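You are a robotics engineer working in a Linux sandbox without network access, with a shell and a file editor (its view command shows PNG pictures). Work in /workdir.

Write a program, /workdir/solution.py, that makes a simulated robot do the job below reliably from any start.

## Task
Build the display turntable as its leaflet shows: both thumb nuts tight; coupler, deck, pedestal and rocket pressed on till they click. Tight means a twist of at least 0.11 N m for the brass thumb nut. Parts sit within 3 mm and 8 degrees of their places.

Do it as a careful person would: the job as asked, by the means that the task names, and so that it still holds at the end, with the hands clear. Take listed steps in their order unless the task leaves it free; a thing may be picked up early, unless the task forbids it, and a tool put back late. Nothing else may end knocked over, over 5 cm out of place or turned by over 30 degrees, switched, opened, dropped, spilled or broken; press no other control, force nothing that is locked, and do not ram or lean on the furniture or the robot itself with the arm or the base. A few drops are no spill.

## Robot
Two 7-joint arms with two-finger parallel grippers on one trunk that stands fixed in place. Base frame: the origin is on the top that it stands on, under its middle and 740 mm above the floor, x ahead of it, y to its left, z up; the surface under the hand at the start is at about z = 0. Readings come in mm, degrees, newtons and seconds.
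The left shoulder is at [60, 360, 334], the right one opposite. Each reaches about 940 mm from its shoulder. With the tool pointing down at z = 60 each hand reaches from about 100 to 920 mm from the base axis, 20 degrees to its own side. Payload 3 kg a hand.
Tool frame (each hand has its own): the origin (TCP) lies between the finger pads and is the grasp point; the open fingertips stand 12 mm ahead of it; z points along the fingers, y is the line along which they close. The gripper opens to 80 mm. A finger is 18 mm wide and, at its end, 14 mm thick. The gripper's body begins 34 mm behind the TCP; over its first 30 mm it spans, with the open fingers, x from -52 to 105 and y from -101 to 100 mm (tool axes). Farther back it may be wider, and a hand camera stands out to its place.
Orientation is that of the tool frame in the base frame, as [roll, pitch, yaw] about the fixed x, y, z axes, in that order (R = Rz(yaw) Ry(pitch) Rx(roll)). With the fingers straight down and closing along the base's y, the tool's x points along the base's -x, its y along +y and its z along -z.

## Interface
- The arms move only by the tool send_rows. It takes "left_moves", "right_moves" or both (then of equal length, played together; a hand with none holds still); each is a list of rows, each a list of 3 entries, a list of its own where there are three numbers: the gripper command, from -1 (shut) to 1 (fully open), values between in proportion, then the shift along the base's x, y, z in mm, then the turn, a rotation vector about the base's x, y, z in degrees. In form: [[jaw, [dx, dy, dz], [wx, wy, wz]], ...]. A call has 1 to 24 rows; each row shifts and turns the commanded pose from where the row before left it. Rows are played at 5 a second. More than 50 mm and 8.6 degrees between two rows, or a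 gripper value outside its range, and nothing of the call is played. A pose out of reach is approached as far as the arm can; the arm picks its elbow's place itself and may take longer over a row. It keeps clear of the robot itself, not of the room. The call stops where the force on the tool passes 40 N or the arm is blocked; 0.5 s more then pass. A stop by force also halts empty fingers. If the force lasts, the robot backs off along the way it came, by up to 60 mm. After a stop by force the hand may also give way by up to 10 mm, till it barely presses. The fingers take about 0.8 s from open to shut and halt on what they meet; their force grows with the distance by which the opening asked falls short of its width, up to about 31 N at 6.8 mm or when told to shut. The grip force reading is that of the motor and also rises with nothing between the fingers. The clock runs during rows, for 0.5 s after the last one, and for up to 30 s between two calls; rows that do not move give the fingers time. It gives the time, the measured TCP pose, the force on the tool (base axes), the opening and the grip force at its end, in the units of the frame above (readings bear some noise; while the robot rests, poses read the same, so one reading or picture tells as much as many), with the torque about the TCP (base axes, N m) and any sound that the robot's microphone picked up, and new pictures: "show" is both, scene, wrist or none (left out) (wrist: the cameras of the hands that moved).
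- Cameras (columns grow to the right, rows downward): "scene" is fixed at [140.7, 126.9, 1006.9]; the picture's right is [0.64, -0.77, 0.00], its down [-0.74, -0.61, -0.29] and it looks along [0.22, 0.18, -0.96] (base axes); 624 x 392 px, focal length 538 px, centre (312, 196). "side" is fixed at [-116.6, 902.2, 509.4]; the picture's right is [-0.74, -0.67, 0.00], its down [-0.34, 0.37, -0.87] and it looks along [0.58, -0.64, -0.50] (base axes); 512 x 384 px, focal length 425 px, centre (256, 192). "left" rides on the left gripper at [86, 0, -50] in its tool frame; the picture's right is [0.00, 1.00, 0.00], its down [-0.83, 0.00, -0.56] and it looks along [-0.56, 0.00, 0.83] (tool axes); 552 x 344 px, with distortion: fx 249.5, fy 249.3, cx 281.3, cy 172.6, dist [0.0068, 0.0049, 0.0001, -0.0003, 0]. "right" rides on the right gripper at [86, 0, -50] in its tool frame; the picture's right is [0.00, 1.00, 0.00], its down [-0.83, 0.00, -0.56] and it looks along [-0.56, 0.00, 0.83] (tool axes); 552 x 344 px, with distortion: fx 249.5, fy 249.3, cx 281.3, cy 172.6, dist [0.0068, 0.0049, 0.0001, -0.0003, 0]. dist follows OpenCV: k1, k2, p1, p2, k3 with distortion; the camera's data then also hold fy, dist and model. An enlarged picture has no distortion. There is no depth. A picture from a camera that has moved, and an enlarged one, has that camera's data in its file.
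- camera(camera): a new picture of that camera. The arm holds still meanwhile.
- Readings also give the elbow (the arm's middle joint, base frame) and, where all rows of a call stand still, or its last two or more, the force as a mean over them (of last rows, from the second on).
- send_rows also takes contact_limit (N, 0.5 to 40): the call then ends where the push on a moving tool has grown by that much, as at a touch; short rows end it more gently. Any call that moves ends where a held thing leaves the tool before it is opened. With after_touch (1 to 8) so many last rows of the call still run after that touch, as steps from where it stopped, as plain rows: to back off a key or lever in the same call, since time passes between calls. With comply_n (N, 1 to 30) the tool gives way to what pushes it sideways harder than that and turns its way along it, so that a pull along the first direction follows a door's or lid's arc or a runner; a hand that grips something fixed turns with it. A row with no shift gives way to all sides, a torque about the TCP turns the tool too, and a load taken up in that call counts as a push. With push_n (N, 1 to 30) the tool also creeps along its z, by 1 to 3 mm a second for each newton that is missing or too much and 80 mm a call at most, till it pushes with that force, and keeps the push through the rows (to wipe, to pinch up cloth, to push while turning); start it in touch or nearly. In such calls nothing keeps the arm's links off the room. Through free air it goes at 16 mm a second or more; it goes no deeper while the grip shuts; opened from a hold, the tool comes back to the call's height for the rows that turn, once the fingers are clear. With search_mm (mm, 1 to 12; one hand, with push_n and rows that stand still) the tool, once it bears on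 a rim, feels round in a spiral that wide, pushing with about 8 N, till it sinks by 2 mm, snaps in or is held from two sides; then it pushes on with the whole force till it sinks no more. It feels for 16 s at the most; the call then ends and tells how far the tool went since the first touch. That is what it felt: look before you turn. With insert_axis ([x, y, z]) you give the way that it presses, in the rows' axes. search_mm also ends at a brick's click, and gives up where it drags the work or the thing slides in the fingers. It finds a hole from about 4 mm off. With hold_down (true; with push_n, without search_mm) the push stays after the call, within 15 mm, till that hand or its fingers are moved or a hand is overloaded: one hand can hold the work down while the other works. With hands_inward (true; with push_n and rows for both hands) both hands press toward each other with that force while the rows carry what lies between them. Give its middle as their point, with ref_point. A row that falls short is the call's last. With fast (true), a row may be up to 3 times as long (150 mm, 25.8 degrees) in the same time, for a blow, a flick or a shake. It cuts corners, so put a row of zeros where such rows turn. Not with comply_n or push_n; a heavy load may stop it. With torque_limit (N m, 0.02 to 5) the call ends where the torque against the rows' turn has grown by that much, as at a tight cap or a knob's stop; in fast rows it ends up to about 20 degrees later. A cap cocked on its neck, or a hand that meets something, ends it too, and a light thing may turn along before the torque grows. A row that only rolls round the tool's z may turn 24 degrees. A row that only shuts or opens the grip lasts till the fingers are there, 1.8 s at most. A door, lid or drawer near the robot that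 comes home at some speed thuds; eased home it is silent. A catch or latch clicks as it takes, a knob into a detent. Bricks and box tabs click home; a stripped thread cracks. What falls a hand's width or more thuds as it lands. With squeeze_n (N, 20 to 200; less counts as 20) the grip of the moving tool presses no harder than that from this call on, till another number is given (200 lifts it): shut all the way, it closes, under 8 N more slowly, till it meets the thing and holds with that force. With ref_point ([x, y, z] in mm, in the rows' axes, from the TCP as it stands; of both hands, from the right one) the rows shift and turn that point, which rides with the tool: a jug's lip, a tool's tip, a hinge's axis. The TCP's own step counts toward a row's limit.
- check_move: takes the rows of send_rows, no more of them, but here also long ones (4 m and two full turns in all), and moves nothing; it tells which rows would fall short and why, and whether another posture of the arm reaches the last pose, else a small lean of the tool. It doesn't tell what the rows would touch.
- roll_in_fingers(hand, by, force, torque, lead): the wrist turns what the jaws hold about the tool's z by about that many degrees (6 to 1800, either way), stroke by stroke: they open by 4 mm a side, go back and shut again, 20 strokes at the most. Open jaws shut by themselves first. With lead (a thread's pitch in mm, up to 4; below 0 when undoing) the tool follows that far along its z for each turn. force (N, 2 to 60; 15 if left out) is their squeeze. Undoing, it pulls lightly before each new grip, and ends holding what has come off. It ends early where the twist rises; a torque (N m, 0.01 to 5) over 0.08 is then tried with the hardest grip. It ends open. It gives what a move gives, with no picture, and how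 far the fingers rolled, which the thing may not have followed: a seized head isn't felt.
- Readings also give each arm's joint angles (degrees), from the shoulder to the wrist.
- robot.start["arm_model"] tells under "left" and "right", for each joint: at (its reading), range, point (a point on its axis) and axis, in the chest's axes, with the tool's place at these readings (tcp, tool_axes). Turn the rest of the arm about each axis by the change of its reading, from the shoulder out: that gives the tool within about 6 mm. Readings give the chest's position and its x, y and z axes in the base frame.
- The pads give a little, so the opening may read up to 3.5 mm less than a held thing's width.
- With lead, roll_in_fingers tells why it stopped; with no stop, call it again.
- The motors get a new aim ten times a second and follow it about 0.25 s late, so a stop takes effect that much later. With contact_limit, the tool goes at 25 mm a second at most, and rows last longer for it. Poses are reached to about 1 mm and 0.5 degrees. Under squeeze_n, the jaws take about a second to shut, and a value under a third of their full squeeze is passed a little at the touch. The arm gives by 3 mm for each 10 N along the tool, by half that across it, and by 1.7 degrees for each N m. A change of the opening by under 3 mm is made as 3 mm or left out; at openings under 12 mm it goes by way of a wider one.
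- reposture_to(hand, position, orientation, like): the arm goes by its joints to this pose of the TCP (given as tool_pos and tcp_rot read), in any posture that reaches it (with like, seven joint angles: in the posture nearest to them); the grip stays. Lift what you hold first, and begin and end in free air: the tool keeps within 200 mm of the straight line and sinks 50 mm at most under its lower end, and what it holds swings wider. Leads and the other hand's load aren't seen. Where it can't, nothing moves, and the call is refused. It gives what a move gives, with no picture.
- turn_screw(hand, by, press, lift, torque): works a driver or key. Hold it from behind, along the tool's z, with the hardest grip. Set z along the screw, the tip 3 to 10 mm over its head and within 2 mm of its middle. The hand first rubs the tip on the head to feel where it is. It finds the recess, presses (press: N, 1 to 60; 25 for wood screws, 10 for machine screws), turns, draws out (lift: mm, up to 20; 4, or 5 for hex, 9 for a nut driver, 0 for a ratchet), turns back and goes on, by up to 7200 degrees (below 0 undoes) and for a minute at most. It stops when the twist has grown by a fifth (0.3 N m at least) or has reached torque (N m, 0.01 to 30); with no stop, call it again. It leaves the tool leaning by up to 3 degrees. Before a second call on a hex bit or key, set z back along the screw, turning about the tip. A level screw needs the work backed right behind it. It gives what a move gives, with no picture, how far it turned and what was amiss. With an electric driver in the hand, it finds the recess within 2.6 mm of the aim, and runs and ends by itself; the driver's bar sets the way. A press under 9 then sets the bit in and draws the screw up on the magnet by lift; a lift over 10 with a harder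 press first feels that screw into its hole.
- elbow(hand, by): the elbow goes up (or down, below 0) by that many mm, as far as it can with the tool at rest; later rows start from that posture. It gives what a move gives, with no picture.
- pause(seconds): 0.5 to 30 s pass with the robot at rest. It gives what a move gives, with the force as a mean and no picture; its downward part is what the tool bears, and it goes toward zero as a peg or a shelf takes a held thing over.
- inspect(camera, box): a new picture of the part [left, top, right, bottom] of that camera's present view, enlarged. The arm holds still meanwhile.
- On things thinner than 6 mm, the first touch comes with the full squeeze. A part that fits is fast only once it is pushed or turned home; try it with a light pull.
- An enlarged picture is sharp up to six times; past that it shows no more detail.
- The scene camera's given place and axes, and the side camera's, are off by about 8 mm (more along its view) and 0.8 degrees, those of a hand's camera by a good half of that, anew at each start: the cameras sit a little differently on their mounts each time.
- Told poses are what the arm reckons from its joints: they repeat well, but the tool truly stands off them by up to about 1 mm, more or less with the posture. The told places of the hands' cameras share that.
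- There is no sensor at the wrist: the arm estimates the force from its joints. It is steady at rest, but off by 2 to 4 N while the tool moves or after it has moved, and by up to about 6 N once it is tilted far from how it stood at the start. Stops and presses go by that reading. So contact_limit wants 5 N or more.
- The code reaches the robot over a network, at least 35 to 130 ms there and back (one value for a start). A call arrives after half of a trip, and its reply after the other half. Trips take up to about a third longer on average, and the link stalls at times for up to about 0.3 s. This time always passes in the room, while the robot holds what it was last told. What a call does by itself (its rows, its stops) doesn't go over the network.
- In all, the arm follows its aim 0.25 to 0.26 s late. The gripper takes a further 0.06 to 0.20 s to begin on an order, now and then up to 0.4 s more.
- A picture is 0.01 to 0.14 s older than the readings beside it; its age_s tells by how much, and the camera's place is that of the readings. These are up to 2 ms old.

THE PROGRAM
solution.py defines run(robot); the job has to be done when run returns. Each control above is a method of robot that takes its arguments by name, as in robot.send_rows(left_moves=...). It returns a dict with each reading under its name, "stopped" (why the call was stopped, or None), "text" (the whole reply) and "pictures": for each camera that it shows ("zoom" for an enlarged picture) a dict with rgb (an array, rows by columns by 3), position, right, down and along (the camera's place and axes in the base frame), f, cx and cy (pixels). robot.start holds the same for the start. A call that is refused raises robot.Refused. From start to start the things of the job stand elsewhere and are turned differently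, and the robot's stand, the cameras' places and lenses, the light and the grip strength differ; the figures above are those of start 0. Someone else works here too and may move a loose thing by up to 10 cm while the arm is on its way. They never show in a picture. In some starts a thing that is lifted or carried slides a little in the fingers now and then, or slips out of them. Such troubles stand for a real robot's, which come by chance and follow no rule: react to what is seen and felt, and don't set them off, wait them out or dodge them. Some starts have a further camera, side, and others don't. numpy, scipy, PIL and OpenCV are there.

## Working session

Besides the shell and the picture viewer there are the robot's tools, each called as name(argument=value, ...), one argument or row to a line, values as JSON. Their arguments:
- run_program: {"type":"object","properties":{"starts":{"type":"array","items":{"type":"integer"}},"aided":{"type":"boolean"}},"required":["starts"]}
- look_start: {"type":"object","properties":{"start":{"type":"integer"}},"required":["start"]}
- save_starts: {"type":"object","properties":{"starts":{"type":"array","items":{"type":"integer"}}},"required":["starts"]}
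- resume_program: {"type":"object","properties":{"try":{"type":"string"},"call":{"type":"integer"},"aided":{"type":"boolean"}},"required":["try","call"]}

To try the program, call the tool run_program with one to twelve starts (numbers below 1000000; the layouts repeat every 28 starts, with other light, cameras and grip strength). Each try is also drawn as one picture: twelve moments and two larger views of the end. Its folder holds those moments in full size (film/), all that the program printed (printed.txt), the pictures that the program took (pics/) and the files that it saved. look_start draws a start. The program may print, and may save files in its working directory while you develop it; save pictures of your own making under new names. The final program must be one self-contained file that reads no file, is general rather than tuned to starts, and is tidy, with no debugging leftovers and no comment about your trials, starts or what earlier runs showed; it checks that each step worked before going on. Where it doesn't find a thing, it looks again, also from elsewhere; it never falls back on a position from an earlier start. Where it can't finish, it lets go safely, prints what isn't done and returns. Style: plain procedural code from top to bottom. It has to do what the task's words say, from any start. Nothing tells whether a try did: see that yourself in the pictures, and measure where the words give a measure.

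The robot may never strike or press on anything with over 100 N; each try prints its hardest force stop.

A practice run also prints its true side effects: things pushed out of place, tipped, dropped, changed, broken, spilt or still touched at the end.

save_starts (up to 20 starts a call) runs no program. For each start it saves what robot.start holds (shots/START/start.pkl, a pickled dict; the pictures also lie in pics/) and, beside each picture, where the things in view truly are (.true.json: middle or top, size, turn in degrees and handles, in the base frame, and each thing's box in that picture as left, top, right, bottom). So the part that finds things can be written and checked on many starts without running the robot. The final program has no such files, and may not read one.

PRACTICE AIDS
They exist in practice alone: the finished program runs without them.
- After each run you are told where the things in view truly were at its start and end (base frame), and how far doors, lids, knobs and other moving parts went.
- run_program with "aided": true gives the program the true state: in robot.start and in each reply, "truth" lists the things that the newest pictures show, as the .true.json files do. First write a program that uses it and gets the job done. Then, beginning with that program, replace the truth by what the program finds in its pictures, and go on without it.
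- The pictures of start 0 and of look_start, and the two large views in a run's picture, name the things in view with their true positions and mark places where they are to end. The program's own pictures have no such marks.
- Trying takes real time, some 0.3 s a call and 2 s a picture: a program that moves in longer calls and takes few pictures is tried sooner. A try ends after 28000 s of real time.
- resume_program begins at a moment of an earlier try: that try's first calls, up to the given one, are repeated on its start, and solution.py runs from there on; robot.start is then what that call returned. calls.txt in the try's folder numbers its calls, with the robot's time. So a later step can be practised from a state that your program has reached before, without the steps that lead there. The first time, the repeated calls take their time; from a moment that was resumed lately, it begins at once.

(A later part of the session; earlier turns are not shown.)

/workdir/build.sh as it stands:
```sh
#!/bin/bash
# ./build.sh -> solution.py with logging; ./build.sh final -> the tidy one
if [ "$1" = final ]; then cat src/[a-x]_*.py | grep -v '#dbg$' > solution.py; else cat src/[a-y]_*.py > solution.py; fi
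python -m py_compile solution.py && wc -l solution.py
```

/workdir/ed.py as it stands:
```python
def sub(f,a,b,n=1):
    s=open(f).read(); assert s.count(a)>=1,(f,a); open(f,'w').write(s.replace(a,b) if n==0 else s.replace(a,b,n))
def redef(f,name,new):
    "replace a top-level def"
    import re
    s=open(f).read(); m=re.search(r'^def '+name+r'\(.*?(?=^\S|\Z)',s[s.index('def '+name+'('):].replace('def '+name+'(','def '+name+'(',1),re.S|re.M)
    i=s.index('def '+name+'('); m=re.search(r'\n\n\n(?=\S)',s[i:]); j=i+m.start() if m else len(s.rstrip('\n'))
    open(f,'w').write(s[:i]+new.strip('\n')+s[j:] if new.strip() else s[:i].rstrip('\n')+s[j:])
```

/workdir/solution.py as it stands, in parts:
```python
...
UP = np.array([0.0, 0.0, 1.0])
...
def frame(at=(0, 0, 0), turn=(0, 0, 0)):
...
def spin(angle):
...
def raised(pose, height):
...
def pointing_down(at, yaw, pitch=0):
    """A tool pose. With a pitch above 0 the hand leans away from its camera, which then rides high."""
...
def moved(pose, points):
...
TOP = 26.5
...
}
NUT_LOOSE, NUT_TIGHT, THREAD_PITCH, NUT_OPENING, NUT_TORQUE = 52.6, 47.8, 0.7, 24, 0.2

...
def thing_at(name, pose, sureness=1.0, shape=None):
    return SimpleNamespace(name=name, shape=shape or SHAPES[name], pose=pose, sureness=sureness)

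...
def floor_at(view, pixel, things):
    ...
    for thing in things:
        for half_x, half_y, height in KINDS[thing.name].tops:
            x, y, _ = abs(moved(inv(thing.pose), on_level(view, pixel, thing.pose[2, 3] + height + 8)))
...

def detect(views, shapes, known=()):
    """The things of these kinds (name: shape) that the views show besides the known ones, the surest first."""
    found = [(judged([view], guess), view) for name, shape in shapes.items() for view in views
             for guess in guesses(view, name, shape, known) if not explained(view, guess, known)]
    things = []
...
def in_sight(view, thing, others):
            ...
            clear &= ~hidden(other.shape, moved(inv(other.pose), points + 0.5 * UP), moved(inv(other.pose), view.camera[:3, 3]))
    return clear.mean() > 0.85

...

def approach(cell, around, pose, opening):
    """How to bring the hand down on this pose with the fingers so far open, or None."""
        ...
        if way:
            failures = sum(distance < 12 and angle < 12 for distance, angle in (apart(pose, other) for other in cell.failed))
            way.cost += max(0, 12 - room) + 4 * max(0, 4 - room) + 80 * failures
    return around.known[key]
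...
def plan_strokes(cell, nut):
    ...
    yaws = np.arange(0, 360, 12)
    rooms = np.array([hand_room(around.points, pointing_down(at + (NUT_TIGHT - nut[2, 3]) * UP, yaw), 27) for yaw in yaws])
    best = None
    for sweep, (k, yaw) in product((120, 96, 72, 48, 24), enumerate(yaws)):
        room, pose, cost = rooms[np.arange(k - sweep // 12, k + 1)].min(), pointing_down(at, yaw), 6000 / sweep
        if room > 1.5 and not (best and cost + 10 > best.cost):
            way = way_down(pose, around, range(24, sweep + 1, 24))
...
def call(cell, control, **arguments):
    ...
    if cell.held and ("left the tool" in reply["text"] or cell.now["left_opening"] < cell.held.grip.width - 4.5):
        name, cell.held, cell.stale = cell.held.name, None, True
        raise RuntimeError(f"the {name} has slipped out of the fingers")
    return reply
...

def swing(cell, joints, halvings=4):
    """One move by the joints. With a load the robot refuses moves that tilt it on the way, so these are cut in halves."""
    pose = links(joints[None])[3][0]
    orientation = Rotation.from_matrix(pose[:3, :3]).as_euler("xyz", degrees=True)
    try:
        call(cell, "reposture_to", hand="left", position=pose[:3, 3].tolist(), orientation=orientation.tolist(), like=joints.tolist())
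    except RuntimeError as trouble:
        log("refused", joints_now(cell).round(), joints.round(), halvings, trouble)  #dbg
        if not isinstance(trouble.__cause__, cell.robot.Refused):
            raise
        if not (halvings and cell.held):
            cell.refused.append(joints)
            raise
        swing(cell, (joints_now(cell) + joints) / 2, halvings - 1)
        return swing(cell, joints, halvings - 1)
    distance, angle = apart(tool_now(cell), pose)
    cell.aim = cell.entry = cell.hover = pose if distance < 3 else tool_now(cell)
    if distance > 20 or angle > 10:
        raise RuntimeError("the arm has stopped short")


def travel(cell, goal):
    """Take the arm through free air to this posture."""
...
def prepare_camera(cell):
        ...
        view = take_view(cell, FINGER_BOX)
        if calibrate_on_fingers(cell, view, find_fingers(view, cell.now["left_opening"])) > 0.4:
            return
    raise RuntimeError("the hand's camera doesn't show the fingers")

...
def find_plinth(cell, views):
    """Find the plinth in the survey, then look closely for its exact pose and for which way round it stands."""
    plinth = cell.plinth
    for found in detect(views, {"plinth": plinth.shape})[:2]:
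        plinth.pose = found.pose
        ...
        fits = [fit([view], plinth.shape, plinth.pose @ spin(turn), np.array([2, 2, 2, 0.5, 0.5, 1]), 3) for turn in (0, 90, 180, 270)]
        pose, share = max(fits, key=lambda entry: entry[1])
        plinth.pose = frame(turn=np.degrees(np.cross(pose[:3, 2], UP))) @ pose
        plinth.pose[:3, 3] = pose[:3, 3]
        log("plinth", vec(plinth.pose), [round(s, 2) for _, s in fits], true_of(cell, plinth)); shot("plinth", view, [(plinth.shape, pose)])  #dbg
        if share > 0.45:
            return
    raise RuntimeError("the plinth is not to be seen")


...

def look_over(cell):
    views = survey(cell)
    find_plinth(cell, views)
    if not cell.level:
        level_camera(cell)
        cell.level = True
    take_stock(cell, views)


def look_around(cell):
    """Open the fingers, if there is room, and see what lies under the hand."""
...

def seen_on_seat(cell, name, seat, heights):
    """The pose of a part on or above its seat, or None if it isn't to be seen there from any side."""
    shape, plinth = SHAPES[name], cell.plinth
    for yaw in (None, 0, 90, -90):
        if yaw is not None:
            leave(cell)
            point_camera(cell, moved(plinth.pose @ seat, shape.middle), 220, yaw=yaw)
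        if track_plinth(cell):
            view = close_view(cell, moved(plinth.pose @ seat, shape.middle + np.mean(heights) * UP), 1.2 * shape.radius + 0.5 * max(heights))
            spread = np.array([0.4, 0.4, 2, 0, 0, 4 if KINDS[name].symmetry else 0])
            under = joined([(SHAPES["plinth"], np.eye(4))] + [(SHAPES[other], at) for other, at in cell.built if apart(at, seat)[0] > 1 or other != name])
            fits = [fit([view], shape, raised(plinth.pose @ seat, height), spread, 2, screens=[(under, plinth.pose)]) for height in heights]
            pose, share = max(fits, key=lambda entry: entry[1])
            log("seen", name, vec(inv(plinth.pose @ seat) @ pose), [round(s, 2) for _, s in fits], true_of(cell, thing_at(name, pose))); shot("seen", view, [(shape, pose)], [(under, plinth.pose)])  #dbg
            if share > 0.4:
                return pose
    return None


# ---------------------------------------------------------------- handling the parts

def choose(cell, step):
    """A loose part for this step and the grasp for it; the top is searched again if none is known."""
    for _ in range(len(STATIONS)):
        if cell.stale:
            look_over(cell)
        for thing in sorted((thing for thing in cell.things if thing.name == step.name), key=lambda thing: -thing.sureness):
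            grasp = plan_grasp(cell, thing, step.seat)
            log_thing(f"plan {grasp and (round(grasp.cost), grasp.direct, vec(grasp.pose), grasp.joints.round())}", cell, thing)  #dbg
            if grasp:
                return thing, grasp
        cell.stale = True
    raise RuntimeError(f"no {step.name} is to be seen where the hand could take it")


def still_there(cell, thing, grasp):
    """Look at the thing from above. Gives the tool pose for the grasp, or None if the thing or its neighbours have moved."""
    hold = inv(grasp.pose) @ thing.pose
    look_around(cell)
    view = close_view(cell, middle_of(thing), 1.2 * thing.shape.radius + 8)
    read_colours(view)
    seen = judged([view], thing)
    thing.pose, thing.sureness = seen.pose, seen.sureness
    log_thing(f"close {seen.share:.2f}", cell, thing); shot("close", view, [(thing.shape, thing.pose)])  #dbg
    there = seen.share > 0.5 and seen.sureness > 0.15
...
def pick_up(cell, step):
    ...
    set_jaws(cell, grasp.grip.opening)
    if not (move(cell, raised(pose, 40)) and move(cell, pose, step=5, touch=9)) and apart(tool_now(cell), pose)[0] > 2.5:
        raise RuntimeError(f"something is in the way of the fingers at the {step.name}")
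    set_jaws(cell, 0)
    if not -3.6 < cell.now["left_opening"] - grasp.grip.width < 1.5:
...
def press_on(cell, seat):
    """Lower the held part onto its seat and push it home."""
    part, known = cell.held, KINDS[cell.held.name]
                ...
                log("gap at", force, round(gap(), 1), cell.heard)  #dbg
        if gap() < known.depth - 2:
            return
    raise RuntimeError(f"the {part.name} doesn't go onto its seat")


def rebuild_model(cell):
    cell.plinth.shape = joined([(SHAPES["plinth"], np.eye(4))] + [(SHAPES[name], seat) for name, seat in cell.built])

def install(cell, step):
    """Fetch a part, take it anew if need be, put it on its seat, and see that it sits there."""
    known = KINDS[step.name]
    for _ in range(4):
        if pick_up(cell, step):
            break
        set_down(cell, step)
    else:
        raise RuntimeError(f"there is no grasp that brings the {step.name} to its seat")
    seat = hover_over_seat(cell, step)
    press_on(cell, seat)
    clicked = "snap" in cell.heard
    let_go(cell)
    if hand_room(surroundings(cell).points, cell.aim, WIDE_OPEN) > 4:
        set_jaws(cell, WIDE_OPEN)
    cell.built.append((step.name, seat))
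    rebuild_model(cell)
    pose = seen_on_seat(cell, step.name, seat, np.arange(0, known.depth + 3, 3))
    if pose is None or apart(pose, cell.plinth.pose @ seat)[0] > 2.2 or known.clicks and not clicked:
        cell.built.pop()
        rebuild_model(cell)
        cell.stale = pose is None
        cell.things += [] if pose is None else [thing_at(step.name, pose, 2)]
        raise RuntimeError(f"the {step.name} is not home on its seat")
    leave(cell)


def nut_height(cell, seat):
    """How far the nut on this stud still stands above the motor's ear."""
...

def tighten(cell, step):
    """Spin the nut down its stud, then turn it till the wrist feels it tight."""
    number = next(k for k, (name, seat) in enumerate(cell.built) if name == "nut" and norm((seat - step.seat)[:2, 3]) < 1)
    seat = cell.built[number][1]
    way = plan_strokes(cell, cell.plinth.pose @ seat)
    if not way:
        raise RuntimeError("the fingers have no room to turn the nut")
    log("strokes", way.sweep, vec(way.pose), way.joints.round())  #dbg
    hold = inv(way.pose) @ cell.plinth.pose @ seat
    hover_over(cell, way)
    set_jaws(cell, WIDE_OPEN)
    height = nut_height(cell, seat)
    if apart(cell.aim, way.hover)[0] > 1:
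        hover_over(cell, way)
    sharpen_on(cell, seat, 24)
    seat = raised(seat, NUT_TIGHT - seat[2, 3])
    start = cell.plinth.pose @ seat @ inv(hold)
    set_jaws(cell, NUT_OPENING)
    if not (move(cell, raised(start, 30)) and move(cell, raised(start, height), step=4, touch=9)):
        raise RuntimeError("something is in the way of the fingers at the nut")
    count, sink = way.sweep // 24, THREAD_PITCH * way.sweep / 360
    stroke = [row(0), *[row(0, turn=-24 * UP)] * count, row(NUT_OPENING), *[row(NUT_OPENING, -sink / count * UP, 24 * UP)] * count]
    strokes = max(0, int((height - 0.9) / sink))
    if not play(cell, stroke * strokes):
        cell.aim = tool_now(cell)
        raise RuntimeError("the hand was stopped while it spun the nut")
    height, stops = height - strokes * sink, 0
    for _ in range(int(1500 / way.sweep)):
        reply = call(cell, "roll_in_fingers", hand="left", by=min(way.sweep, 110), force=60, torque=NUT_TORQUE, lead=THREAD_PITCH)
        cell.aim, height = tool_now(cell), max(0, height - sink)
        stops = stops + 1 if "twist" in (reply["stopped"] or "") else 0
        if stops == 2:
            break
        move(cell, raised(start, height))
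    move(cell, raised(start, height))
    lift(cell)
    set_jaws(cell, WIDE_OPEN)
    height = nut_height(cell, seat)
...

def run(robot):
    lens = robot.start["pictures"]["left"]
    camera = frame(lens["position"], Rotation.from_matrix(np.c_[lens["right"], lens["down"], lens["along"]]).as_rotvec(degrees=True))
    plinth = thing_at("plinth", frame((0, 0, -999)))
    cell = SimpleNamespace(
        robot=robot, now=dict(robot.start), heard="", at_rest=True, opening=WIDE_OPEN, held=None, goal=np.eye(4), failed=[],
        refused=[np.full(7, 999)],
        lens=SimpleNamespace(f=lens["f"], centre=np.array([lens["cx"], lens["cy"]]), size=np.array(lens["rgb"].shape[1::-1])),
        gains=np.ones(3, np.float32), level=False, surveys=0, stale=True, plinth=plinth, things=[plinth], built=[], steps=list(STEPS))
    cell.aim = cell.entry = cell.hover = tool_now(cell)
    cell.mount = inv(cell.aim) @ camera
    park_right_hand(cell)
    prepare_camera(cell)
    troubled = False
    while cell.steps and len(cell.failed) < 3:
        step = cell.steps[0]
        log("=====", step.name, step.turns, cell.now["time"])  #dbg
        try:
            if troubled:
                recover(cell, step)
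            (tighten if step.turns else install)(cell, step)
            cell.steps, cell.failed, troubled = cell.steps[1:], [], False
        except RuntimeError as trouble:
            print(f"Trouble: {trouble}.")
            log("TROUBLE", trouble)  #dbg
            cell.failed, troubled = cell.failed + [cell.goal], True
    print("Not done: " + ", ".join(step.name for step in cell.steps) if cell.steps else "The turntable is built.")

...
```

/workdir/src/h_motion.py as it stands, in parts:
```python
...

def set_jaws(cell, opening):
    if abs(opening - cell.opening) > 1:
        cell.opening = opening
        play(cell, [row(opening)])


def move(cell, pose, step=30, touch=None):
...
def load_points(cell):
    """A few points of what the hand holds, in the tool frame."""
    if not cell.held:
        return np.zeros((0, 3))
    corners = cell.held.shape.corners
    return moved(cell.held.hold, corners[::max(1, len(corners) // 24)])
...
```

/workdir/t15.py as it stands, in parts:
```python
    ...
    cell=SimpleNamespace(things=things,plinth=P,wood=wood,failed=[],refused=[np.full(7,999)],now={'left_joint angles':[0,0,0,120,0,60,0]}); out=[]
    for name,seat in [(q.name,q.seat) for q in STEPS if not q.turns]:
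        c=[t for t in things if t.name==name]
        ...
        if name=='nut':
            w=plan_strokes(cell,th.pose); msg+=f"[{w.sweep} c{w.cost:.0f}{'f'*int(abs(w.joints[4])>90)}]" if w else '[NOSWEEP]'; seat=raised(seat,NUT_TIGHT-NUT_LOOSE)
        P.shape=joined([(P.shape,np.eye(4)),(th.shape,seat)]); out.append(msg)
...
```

```bash
cd /workdir; export OMP_NUM_THREADS=1 OPENBLAS_NUM_THREADS=1; python - <<'E'
from ed import *
D,E,G,H,I,J=['src/'+n+'.py' for n in ('d_parts','e_search','g_planning','h_motion','i_looking','j_handling')]
s=open(D).read(); i=s.index('NUT_LOOSE, NUT_TIGHT')
open(D,'w').write(s[:i]+'''NUT_LOOSE, NUT_TIGHT, THREAD_PITCH, NUT_OPENING, NUT_TORQUE = 52.1, 47.9, 0.7, 24, 0.16
FREE_TURN = 2040  # so far a nut spins down its thread before it can touch the motor's ear


def leaflet_steps():
    """Each part with its seat on the plinth, in the leaflet's order. The nuts are tried again once both are tight."""
    def steps(name, seats, turns=False, free_turn=0, again=False):
        return [SimpleNamespace(name=name, seat=seat, turns=turns, free_turn=free_turn, again=again) for seat in seats]

    def on_studs(height):
        return [frame((*stud, height)) for stud in STUDS]

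    return (steps("spacer", on_studs(TOP)) + steps("motor", [frame((14, 0, 28))]) + steps("nut", on_studs(NUT_LOOSE))
            + steps("nut", on_studs(NUT_TIGHT), True, FREE_TURN) + steps("nut", on_studs(NUT_TIGHT), True, again=True)
            + steps("post", [spin(45 + 90 * k) @ frame((68, 0, 26.8), (0, 0, 90)) for k in range(4)])
            + steps("coupler", [frame((0, 0, 55))]) + steps("deck", [frame((0, 0, 68.7))])
            + steps("pedestal", [frame((0, 0, 72.5))]) + steps("rocket", [frame((0, 0, 102.4))]))
''')
sub(E,'shape=shape or SHAPES[name], pose=pose, sureness=sureness)','shape=shape or SHAPES[name], tops=KINDS[name].tops, pose=pose, sureness=sureness)')
sub(E,'in KINDS[thing.name].tops:','in thing.tops:')
sub(E,'''def detect(''','''def near_enough(view, thing):
    """Whether the view is fine enough there to tell one thing from another."""
    return norm(middle_of(thing) - view.camera[:3, 3]) / view.f < max(1.5, thing.shape.radius / 30)


def detect(''')
sub(E,'if not explained(view, guess, known)]','if near_enough(view, guess) and not explained(view, guess, known)]')
sub(E,'    return clear.mean() > 0.85','    return clear.mean() > 0.85 and near_enough(view, thing)')
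sub(G,'''def approach(''','''def failures_at(cell, pose):
    return sum(distance < 12 and angle < 12 for distance, angle in (apart(pose, other) for other in cell.failed))


def approach(''')
sub(G,'''            failures = sum(distance < 12 and angle < 12 for distance, angle in (apart(pose, other) for other in cell.failed))
''','')
sub(G,'80 * failures','80 * failures_at(cell, pose)')
sub(G,'''hand_room(around.points, pointing_down(at + (NUT_TIGHT - nut[2, 3]) * UP, yaw), 27)''','hand_room(around.points, pointing_down(at, yaw), 27)')
sub(G,'''        room, pose, cost = rooms[np.arange(k - sweep // 12, k + 1)].min(), pointing_down(at, yaw), 6000 / sweep
''','''        room, pose = rooms[np.arange(k - sweep // 12, k + 1)].min(), pointing_down(at, yaw)
        cost = 6000 / sweep + 80 * failures_at(cell, pose)
''')
sub(H,'''        name, cell.held, cell.stale = cell.held.name, None, True
''','''        name, cell.held, cell.stale, cell.aim = cell.held.name, None, True, tool_now(cell)
''')
redef(H,'swing','''
def swing(cell, joints, halvings=4):
    """One move by the joints. With a load the robot refuses moves that tilt it on the way, so these are cut in halves."""
    pose = links(joints[None])[3][0]
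    orientation = Rotation.from_matrix(pose[:3, :3]).as_euler("xyz", degrees=True)
    try:
        call(cell, "reposture_to", hand="left", position=pose[:3, 3].tolist(), orientation=orientation.tolist(), like=joints.tolist())
    except RuntimeError as trouble:
        cell.aim = cell.entry = cell.hover = tool_now(cell)
        if not isinstance(trouble.__cause__, cell.robot.Refused):
            raise
        log("refused", joints_now(cell).round(), joints.round(), halvings, trouble)  #dbg
        if not (halvings and cell.held):
            cell.refused.append(joints)
            raise
        swing(cell, (joints_now(cell) + joints) / 2, halvings - 1)
        return swing(cell, joints, halvings - 1)
    distance, angle = apart(tool_now(cell), pose)
    cell.aim = cell.entry = cell.hover = pose if distance < 3 else tool_now(cell)
    if distance > 20 or angle > 10:
        raise RuntimeError("the arm has stopped short")
''')
sub(I,'''        pose, share = max(fits, key=lambda entry: entry[1])
        plinth.pose = frame(turn''','''        pose, share = max(fits, key=lambda entry: entry[1] - apart(entry[0], before)[1] / 9000)
        plinth.pose = frame(turn''')
sub(I,'''    plinth = cell.plinth
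    for found in detect''','''    plinth, before = cell.plinth, cell.plinth.pose
    for found in detect''')
sub(I,'''        if share > 0.45:
            return
    raise''','''        if share > 0.45:
            return
    plinth.pose = before
    raise''')
redef(I,'look_over','''
def look_over(cell):
    views = survey(cell)
    find_plinth(cell, views)
    if cell.first_place is None:
        level_camera(cell)
        cell.first_place = cell.plinth.pose
    take_stock(cell, views)
''')
redef(I,'seen_on_seat','''
def seen_on_seat(cell, name, seat, heights):
    """The pose of a part on or above its seat, or None if it isn't to be seen there from any side."""
    shape, plinth, tracked = SHAPES[name], cell.plinth, True
    under = joined([(SHAPES["plinth"], np.eye(4))] + [(SHAPES[other], at) for other, at in cell.built if at is not seat])
    middle, spread = shape.middle + np.mean(heights) * UP, np.array([0.4, 0.4, 2, 0, 0, 4 if KINDS[name].symmetry else 0])
    for yaw in (None, 0, 90, -90):
        if yaw is not None:
            leave(cell)
            if not tracked:
                look_over(cell)
            point_camera(cell, moved(plinth.pose @ seat, middle), 220, yaw=yaw)
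        tracked = track_plinth(cell)
        if tracked:
            view = close_view(cell, moved(plinth.pose @ seat, middle), 1.2 * shape.radius + 0.5 * max(heights))
            fits = [fit([view], shape, raised(plinth.pose @ seat, height), spread, 2, screens=[(under, plinth.pose)]) for height in heights]
            pose, share = max(fits, key=lambda entry: entry[1])
            log("seen", name, vec(inv(plinth.pose @ seat) @ pose), [round(s, 2) for _, s in fits], true_of(cell, thing_at(name, pose))); shot("seen", view, [(shape, pose)], [(under, plinth.pose)])  #dbg
            if share > 0.4:
                return pose
    return None
''')
redef(J,'choose','''
def choose(cell, step):
    """A loose part for this step and the grasp for it; the top is searched again if none is known."""
    def doubt(thing):
        return apart(thing.pose, cell.plinth.pose)[0] / 1200 - thing.sureness

    for _ in range(len(STATIONS)):
        if cell.stale:
            look_over(cell)
        for thing in sorted((thing for thing in cell.things if thing.name == step.name), key=doubt):
            grasp = plan_grasp(cell, thing, step.seat)
            log_thing(f"plan {grasp and (round(grasp.cost), grasp.direct, vec(grasp.pose), grasp.joints.round())}", cell, thing)  #dbg
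            if grasp:
                return thing, grasp
        cell.stale = True
    raise RuntimeError(f"no {step.name} is to be seen where the hand could take it")


def descend(cell, pose, what):
    """Bring the open fingers down round something, feeling for the last of the way."""
    if not (move(cell, raised(pose, 40)) and move(cell, pose, step=5, touch=9)) and apart(tool_now(cell), pose)[0] > 2.5:
        raise RuntimeError(f"something is in the way of the fingers at the {what}")
''')
sub(J,'''    if not (move(cell, raised(pose, 40)) and move(cell, pose, step=5, touch=9)) and apart(tool_now(cell), pose)[0] > 2.5:
        raise RuntimeError(f"something is in the way of the fingers at the {step.name}")
''','''    descend(cell, pose, step.name)
''')
sub(J,'''"""Lower the held part onto its seat and push it home."""''','''"""Lower the held part onto its seat and push it down; tells whether it was felt or heard to go home."""''')
sub(J,'''        if gap() < known.depth - 2:
            return
''','''        if gap() < known.depth - 2:
            return "snap" in cell.heard if known.clicks else gap() < 2.2
''')
redef(J,'rebuild_model','''
def note_built(cell, built):
    """Keep this list of (name, seat) as what is on the plinth, and make it part of the plinth's model."""
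    cell.built, pieces = built, [("plinth", np.eye(4)), *built]
    cell.plinth.shape = joined([(SHAPES[name], seat) for name, seat in pieces])
    cell.plinth.tops = [(half_x, half_y, seat[2, 3] + height) for name, seat in pieces for half_x, half_y, height in KINDS[name].tops]
''')
redef(J,'install','''
def install(cell, step):
    """Fetch a part, take it anew if need be, put it on its seat, and see that it sits there."""
    for _ in range(4):
        if pick_up(cell, step):
            break
        set_down(cell, step)
    else:
        raise RuntimeError(f"there is no grasp that brings the {step.name} to its seat")
    seat = hover_over_seat(cell, step)
    home = press_on(cell, seat)
    let_go(cell)
    open_wide(cell)
    note_built(cell, cell.built + [(step.name, seat)])
    pose = None
    try:
        pose = seen_on_seat(cell, step.name, seat, np.arange(0, KINDS[step.name].depth + 3, 3))
    finally:
        home = home and pose is not None and apart(pose, cell.plinth.pose @ seat)[0] < 4.5
        if not home:
            note_built(cell, cell.built[:-1])
            cell.things += [] if pose is None else [thing_at(step.name, pose, 2)]
            cell.stale = pose is None
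    if not home:
        raise RuntimeError(f"the {step.name} is not home on its seat")
''')
redef(J,'nut_height','')
redef(J,'tighten','''
def tighten(cell, step):
    """Spin the nut down its stud, then turn it till the wrist feels it tight."""
    if step.again and apart(cell.plinth.pose, cell.first_place)[1] > 8:
        return  # the nuts were tight enough to take the whole plinth along; more tries would only turn it farther
    way = plan_strokes(cell, cell.plinth.pose @ step.seat)
    if not way:
        raise RuntimeError("the fingers have no room to turn the nut")
    log("strokes", way.sweep, vec(way.pose), way.joints.round())  #dbg
    on_plinth = inv(cell.plinth.pose) @ way.pose
    hover_over(cell, way)
    open_wide(cell)
    if not track_plinth(cell):
        cell.stale = True
        raise RuntimeError("the plinth is not where it was")
    sharpen_on(cell, step.seat, 24)
    start, count = cell.plinth.pose @ on_plinth, way.sweep // 24
    set_jaws(cell, NUT_OPENING)
    descend(cell, start, "nut")
    stroke = [row(0), *[row(0, turn=-24 * UP)] * count, row(NUT_OPENING), *[row(NUT_OPENING, turn=24 * UP)] * count]
    strokes, step.free_turn = step.free_turn // way.sweep, 0
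    if not play(cell, stroke * strokes):
        raise RuntimeError("the hand was stopped while it spun the nut")
    for _ in range(1200 // way.sweep):
        reply = call(cell, "roll_in_fingers", hand="left", by=min(way.sweep, 110), force=60, torque=NUT_TORQUE, lead=THREAD_PITCH)
        cell.aim, tight = tool_now(cell), "twist" in (reply["stopped"] or "")
        if tight:
            break
        move(cell, start)
    move(cell, start)
    lift(cell)
    open_wide(cell)
    note_built(cell, [(name, step.seat if name == "nut" and apart(seat, step.seat)[0] < 9 else seat) for name, seat in cell.built])
    pose = seen_on_seat(cell, "nut", step.seat, (0, 2, 4))
    if not tight or pose is None or (inv(cell.plinth.pose @ step.seat) @ pose)[2, 3] > 1.5:
        raise RuntimeError("the nut has not come tight")
''')
redef(J,'recover','''
def free_hand(cell, step):
    """Get the hand up and empty, wherever the last step has left it."""
    if apart(cell.aim, tool_now(cell))[0] > 2 or apart(cell.aim, tool_now(cell))[1] > 2:
        cell.aim = tool_now(cell)
    if not cell.held and cell.opening == 0:
        set_jaws(cell, cell.now["left_opening"] + 7)
    leave(cell)
    if cell.held:
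        set_down(cell, step)


def start_cell(robot):
    """All that the program knows and keeps track of."""
    lens = robot.start["pictures"]["left"]
    camera = frame(lens["position"], Rotation.from_matrix(np.c_[lens["right"], lens["down"], lens["along"]]).as_rotvec(degrees=True))
    plinth = thing_at("plinth", frame((0, 0, -999)))
    cell = SimpleNamespace(
        robot=robot, now=dict(robot.start), heard="", at_rest=True, opening=WIDE_OPEN, held=None,
        goal=np.eye(4), failed=[], refused=[np.full(7, 999)],
        lens=SimpleNamespace(f=lens["f"], centre=np.array([lens["cx"], lens["cy"]]), size=np.array(lens["rgb"].shape[1::-1])),
        gains=np.ones(3, np.float32), calibrated=False, surveys=0, stale=True,
        plinth=plinth, first_place=None, things=[plinth], built=[], steps=leaflet_steps())
    cell.aim = cell.entry = cell.hover = tool_now(cell)
    cell.mount = inv(cell.aim) @ camera
    return cell
''')
redef(J,'run','''
def run(robot):
    cell = start_cell(robot)
    park_right_hand(cell)
    while cell.steps and len(cell.failed) < MOST_FAILURES:
        step = cell.steps[0]
        log("=====", step.name, step.turns, cell.now["time"])  #dbg
        try:
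            free_hand(cell, step)
            if not cell.calibrated:
                prepare_camera(cell)
            if cell.stale:
                look_over(cell)
            (tighten if step.turns else install)(cell, step)
            cell.steps, cell.failed = cell.steps[1:], []
        except RuntimeError as trouble:
            print(f"Trouble: {trouble}.")
            log("TROUBLE", trouble)  #dbg
            cell.failed.append(cell.goal)
    try:
        free_hand(cell, step)
        go_to_station(cell, STATIONS[0][2])
    except RuntimeError as trouble:
        print(f"Trouble: {trouble}.")
    left = [("tightening a " if step.turns else "") + step.name for step in cell.steps]
    print("Not done: " + ", ".join(left) + "." if left else "The turntable is built.")
''')
sub(J,'''
def choose(''','''
MOST_FAILURES = 4  # in one step


def choose(''')
sub(I,'''find_fingers(view, cell.now["left_opening"])) > 0.4:
            return''','''find_fingers(view, cell.now["left_opening"])) > 0.4:
            cell.calibrated = True
            return''')
redef(I,'look_around','''
def open_wide(cell):
    """Take empty fingers out of the camera's way, if there is room."""
    if not cell.held and hand_room(surroundings(cell).points, cell.aim, WIDE_OPEN) > 4:
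        set_jaws(cell, WIDE_OPEN)


def look_around(cell):
    """See what lies under the hand."""
    open_wide(cell)
    view = take_view(cell)
    read_colours(view)
    refresh(cell, [view])
    shot("around", view, [(t.shape, t.pose) for t in cell.things])  #dbg
''')
sub('t15.py','for q in STEPS','for q in leaflet_steps()')
sub('t15.py','plan_strokes(cell,th.pose)','plan_strokes(cell,raised(th.pose,NUT_TIGHT-NUT_LOOSE))')
E
./build.sh; python lint.py | grep -v "long\|unused local"; grep -n "STEPS\|rebuild_model\|cell.level\|nut_height" solution.py
```

```text
1652 solution.py
unused: ['_os', 'run']
```

```bash
cd /workdir; python - <<'E'
from ed import *
H,J=['src/'+n+'.py' for n in ('h_motion','j_handling')]
redef(H,'set_jaws','''
def set_jaws(cell, opening):
    cell.opening = opening
    if abs(opening - cell.now["left_opening"]) > 1:
        play(cell, [row(opening)])
''')
sub(J,'''    if not cell.held and cell.opening == 0:
        set_jaws(cell, cell.now["left_opening"] + 7)
''','''    if not cell.held:
        set_jaws(cell, cell.opening or cell.now["left_opening"] + 7)
''')
sub('src/y_debug.py',"l[:110]","l[:170]")
E
./build.sh; python lint.py | grep -v "long\|unused local"
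cat > st.sh <<'E'
#!/bin/bash
# st.sh RUN: per start: steps reached and troubles
for d in runs/$1_start*; do s=${d##*start}; echo -n "$s(L$((s%28))): "; awk '/^=====/{n=substr($2,1,3) ($3=="True"?"T":""); t=$4; if(!tr) k++; tr=0} /^TROUBLE/{sub(/TROUBLE /,""); printf "[%s L%d %s] ", n, NR, substr($0,1,70); tr=1} /^  #/{tt=$2; rr=$3} END{print "-> step",k,n,tt,rr}' $d/log.txt; tail -n 3 $d/printed.txt | grep -v "^Trouble\|is built" | cut -c1-150; done
E
chmod +x st.sh
```

```text
1652 solution.py
unused: ['_os', 'run']
```

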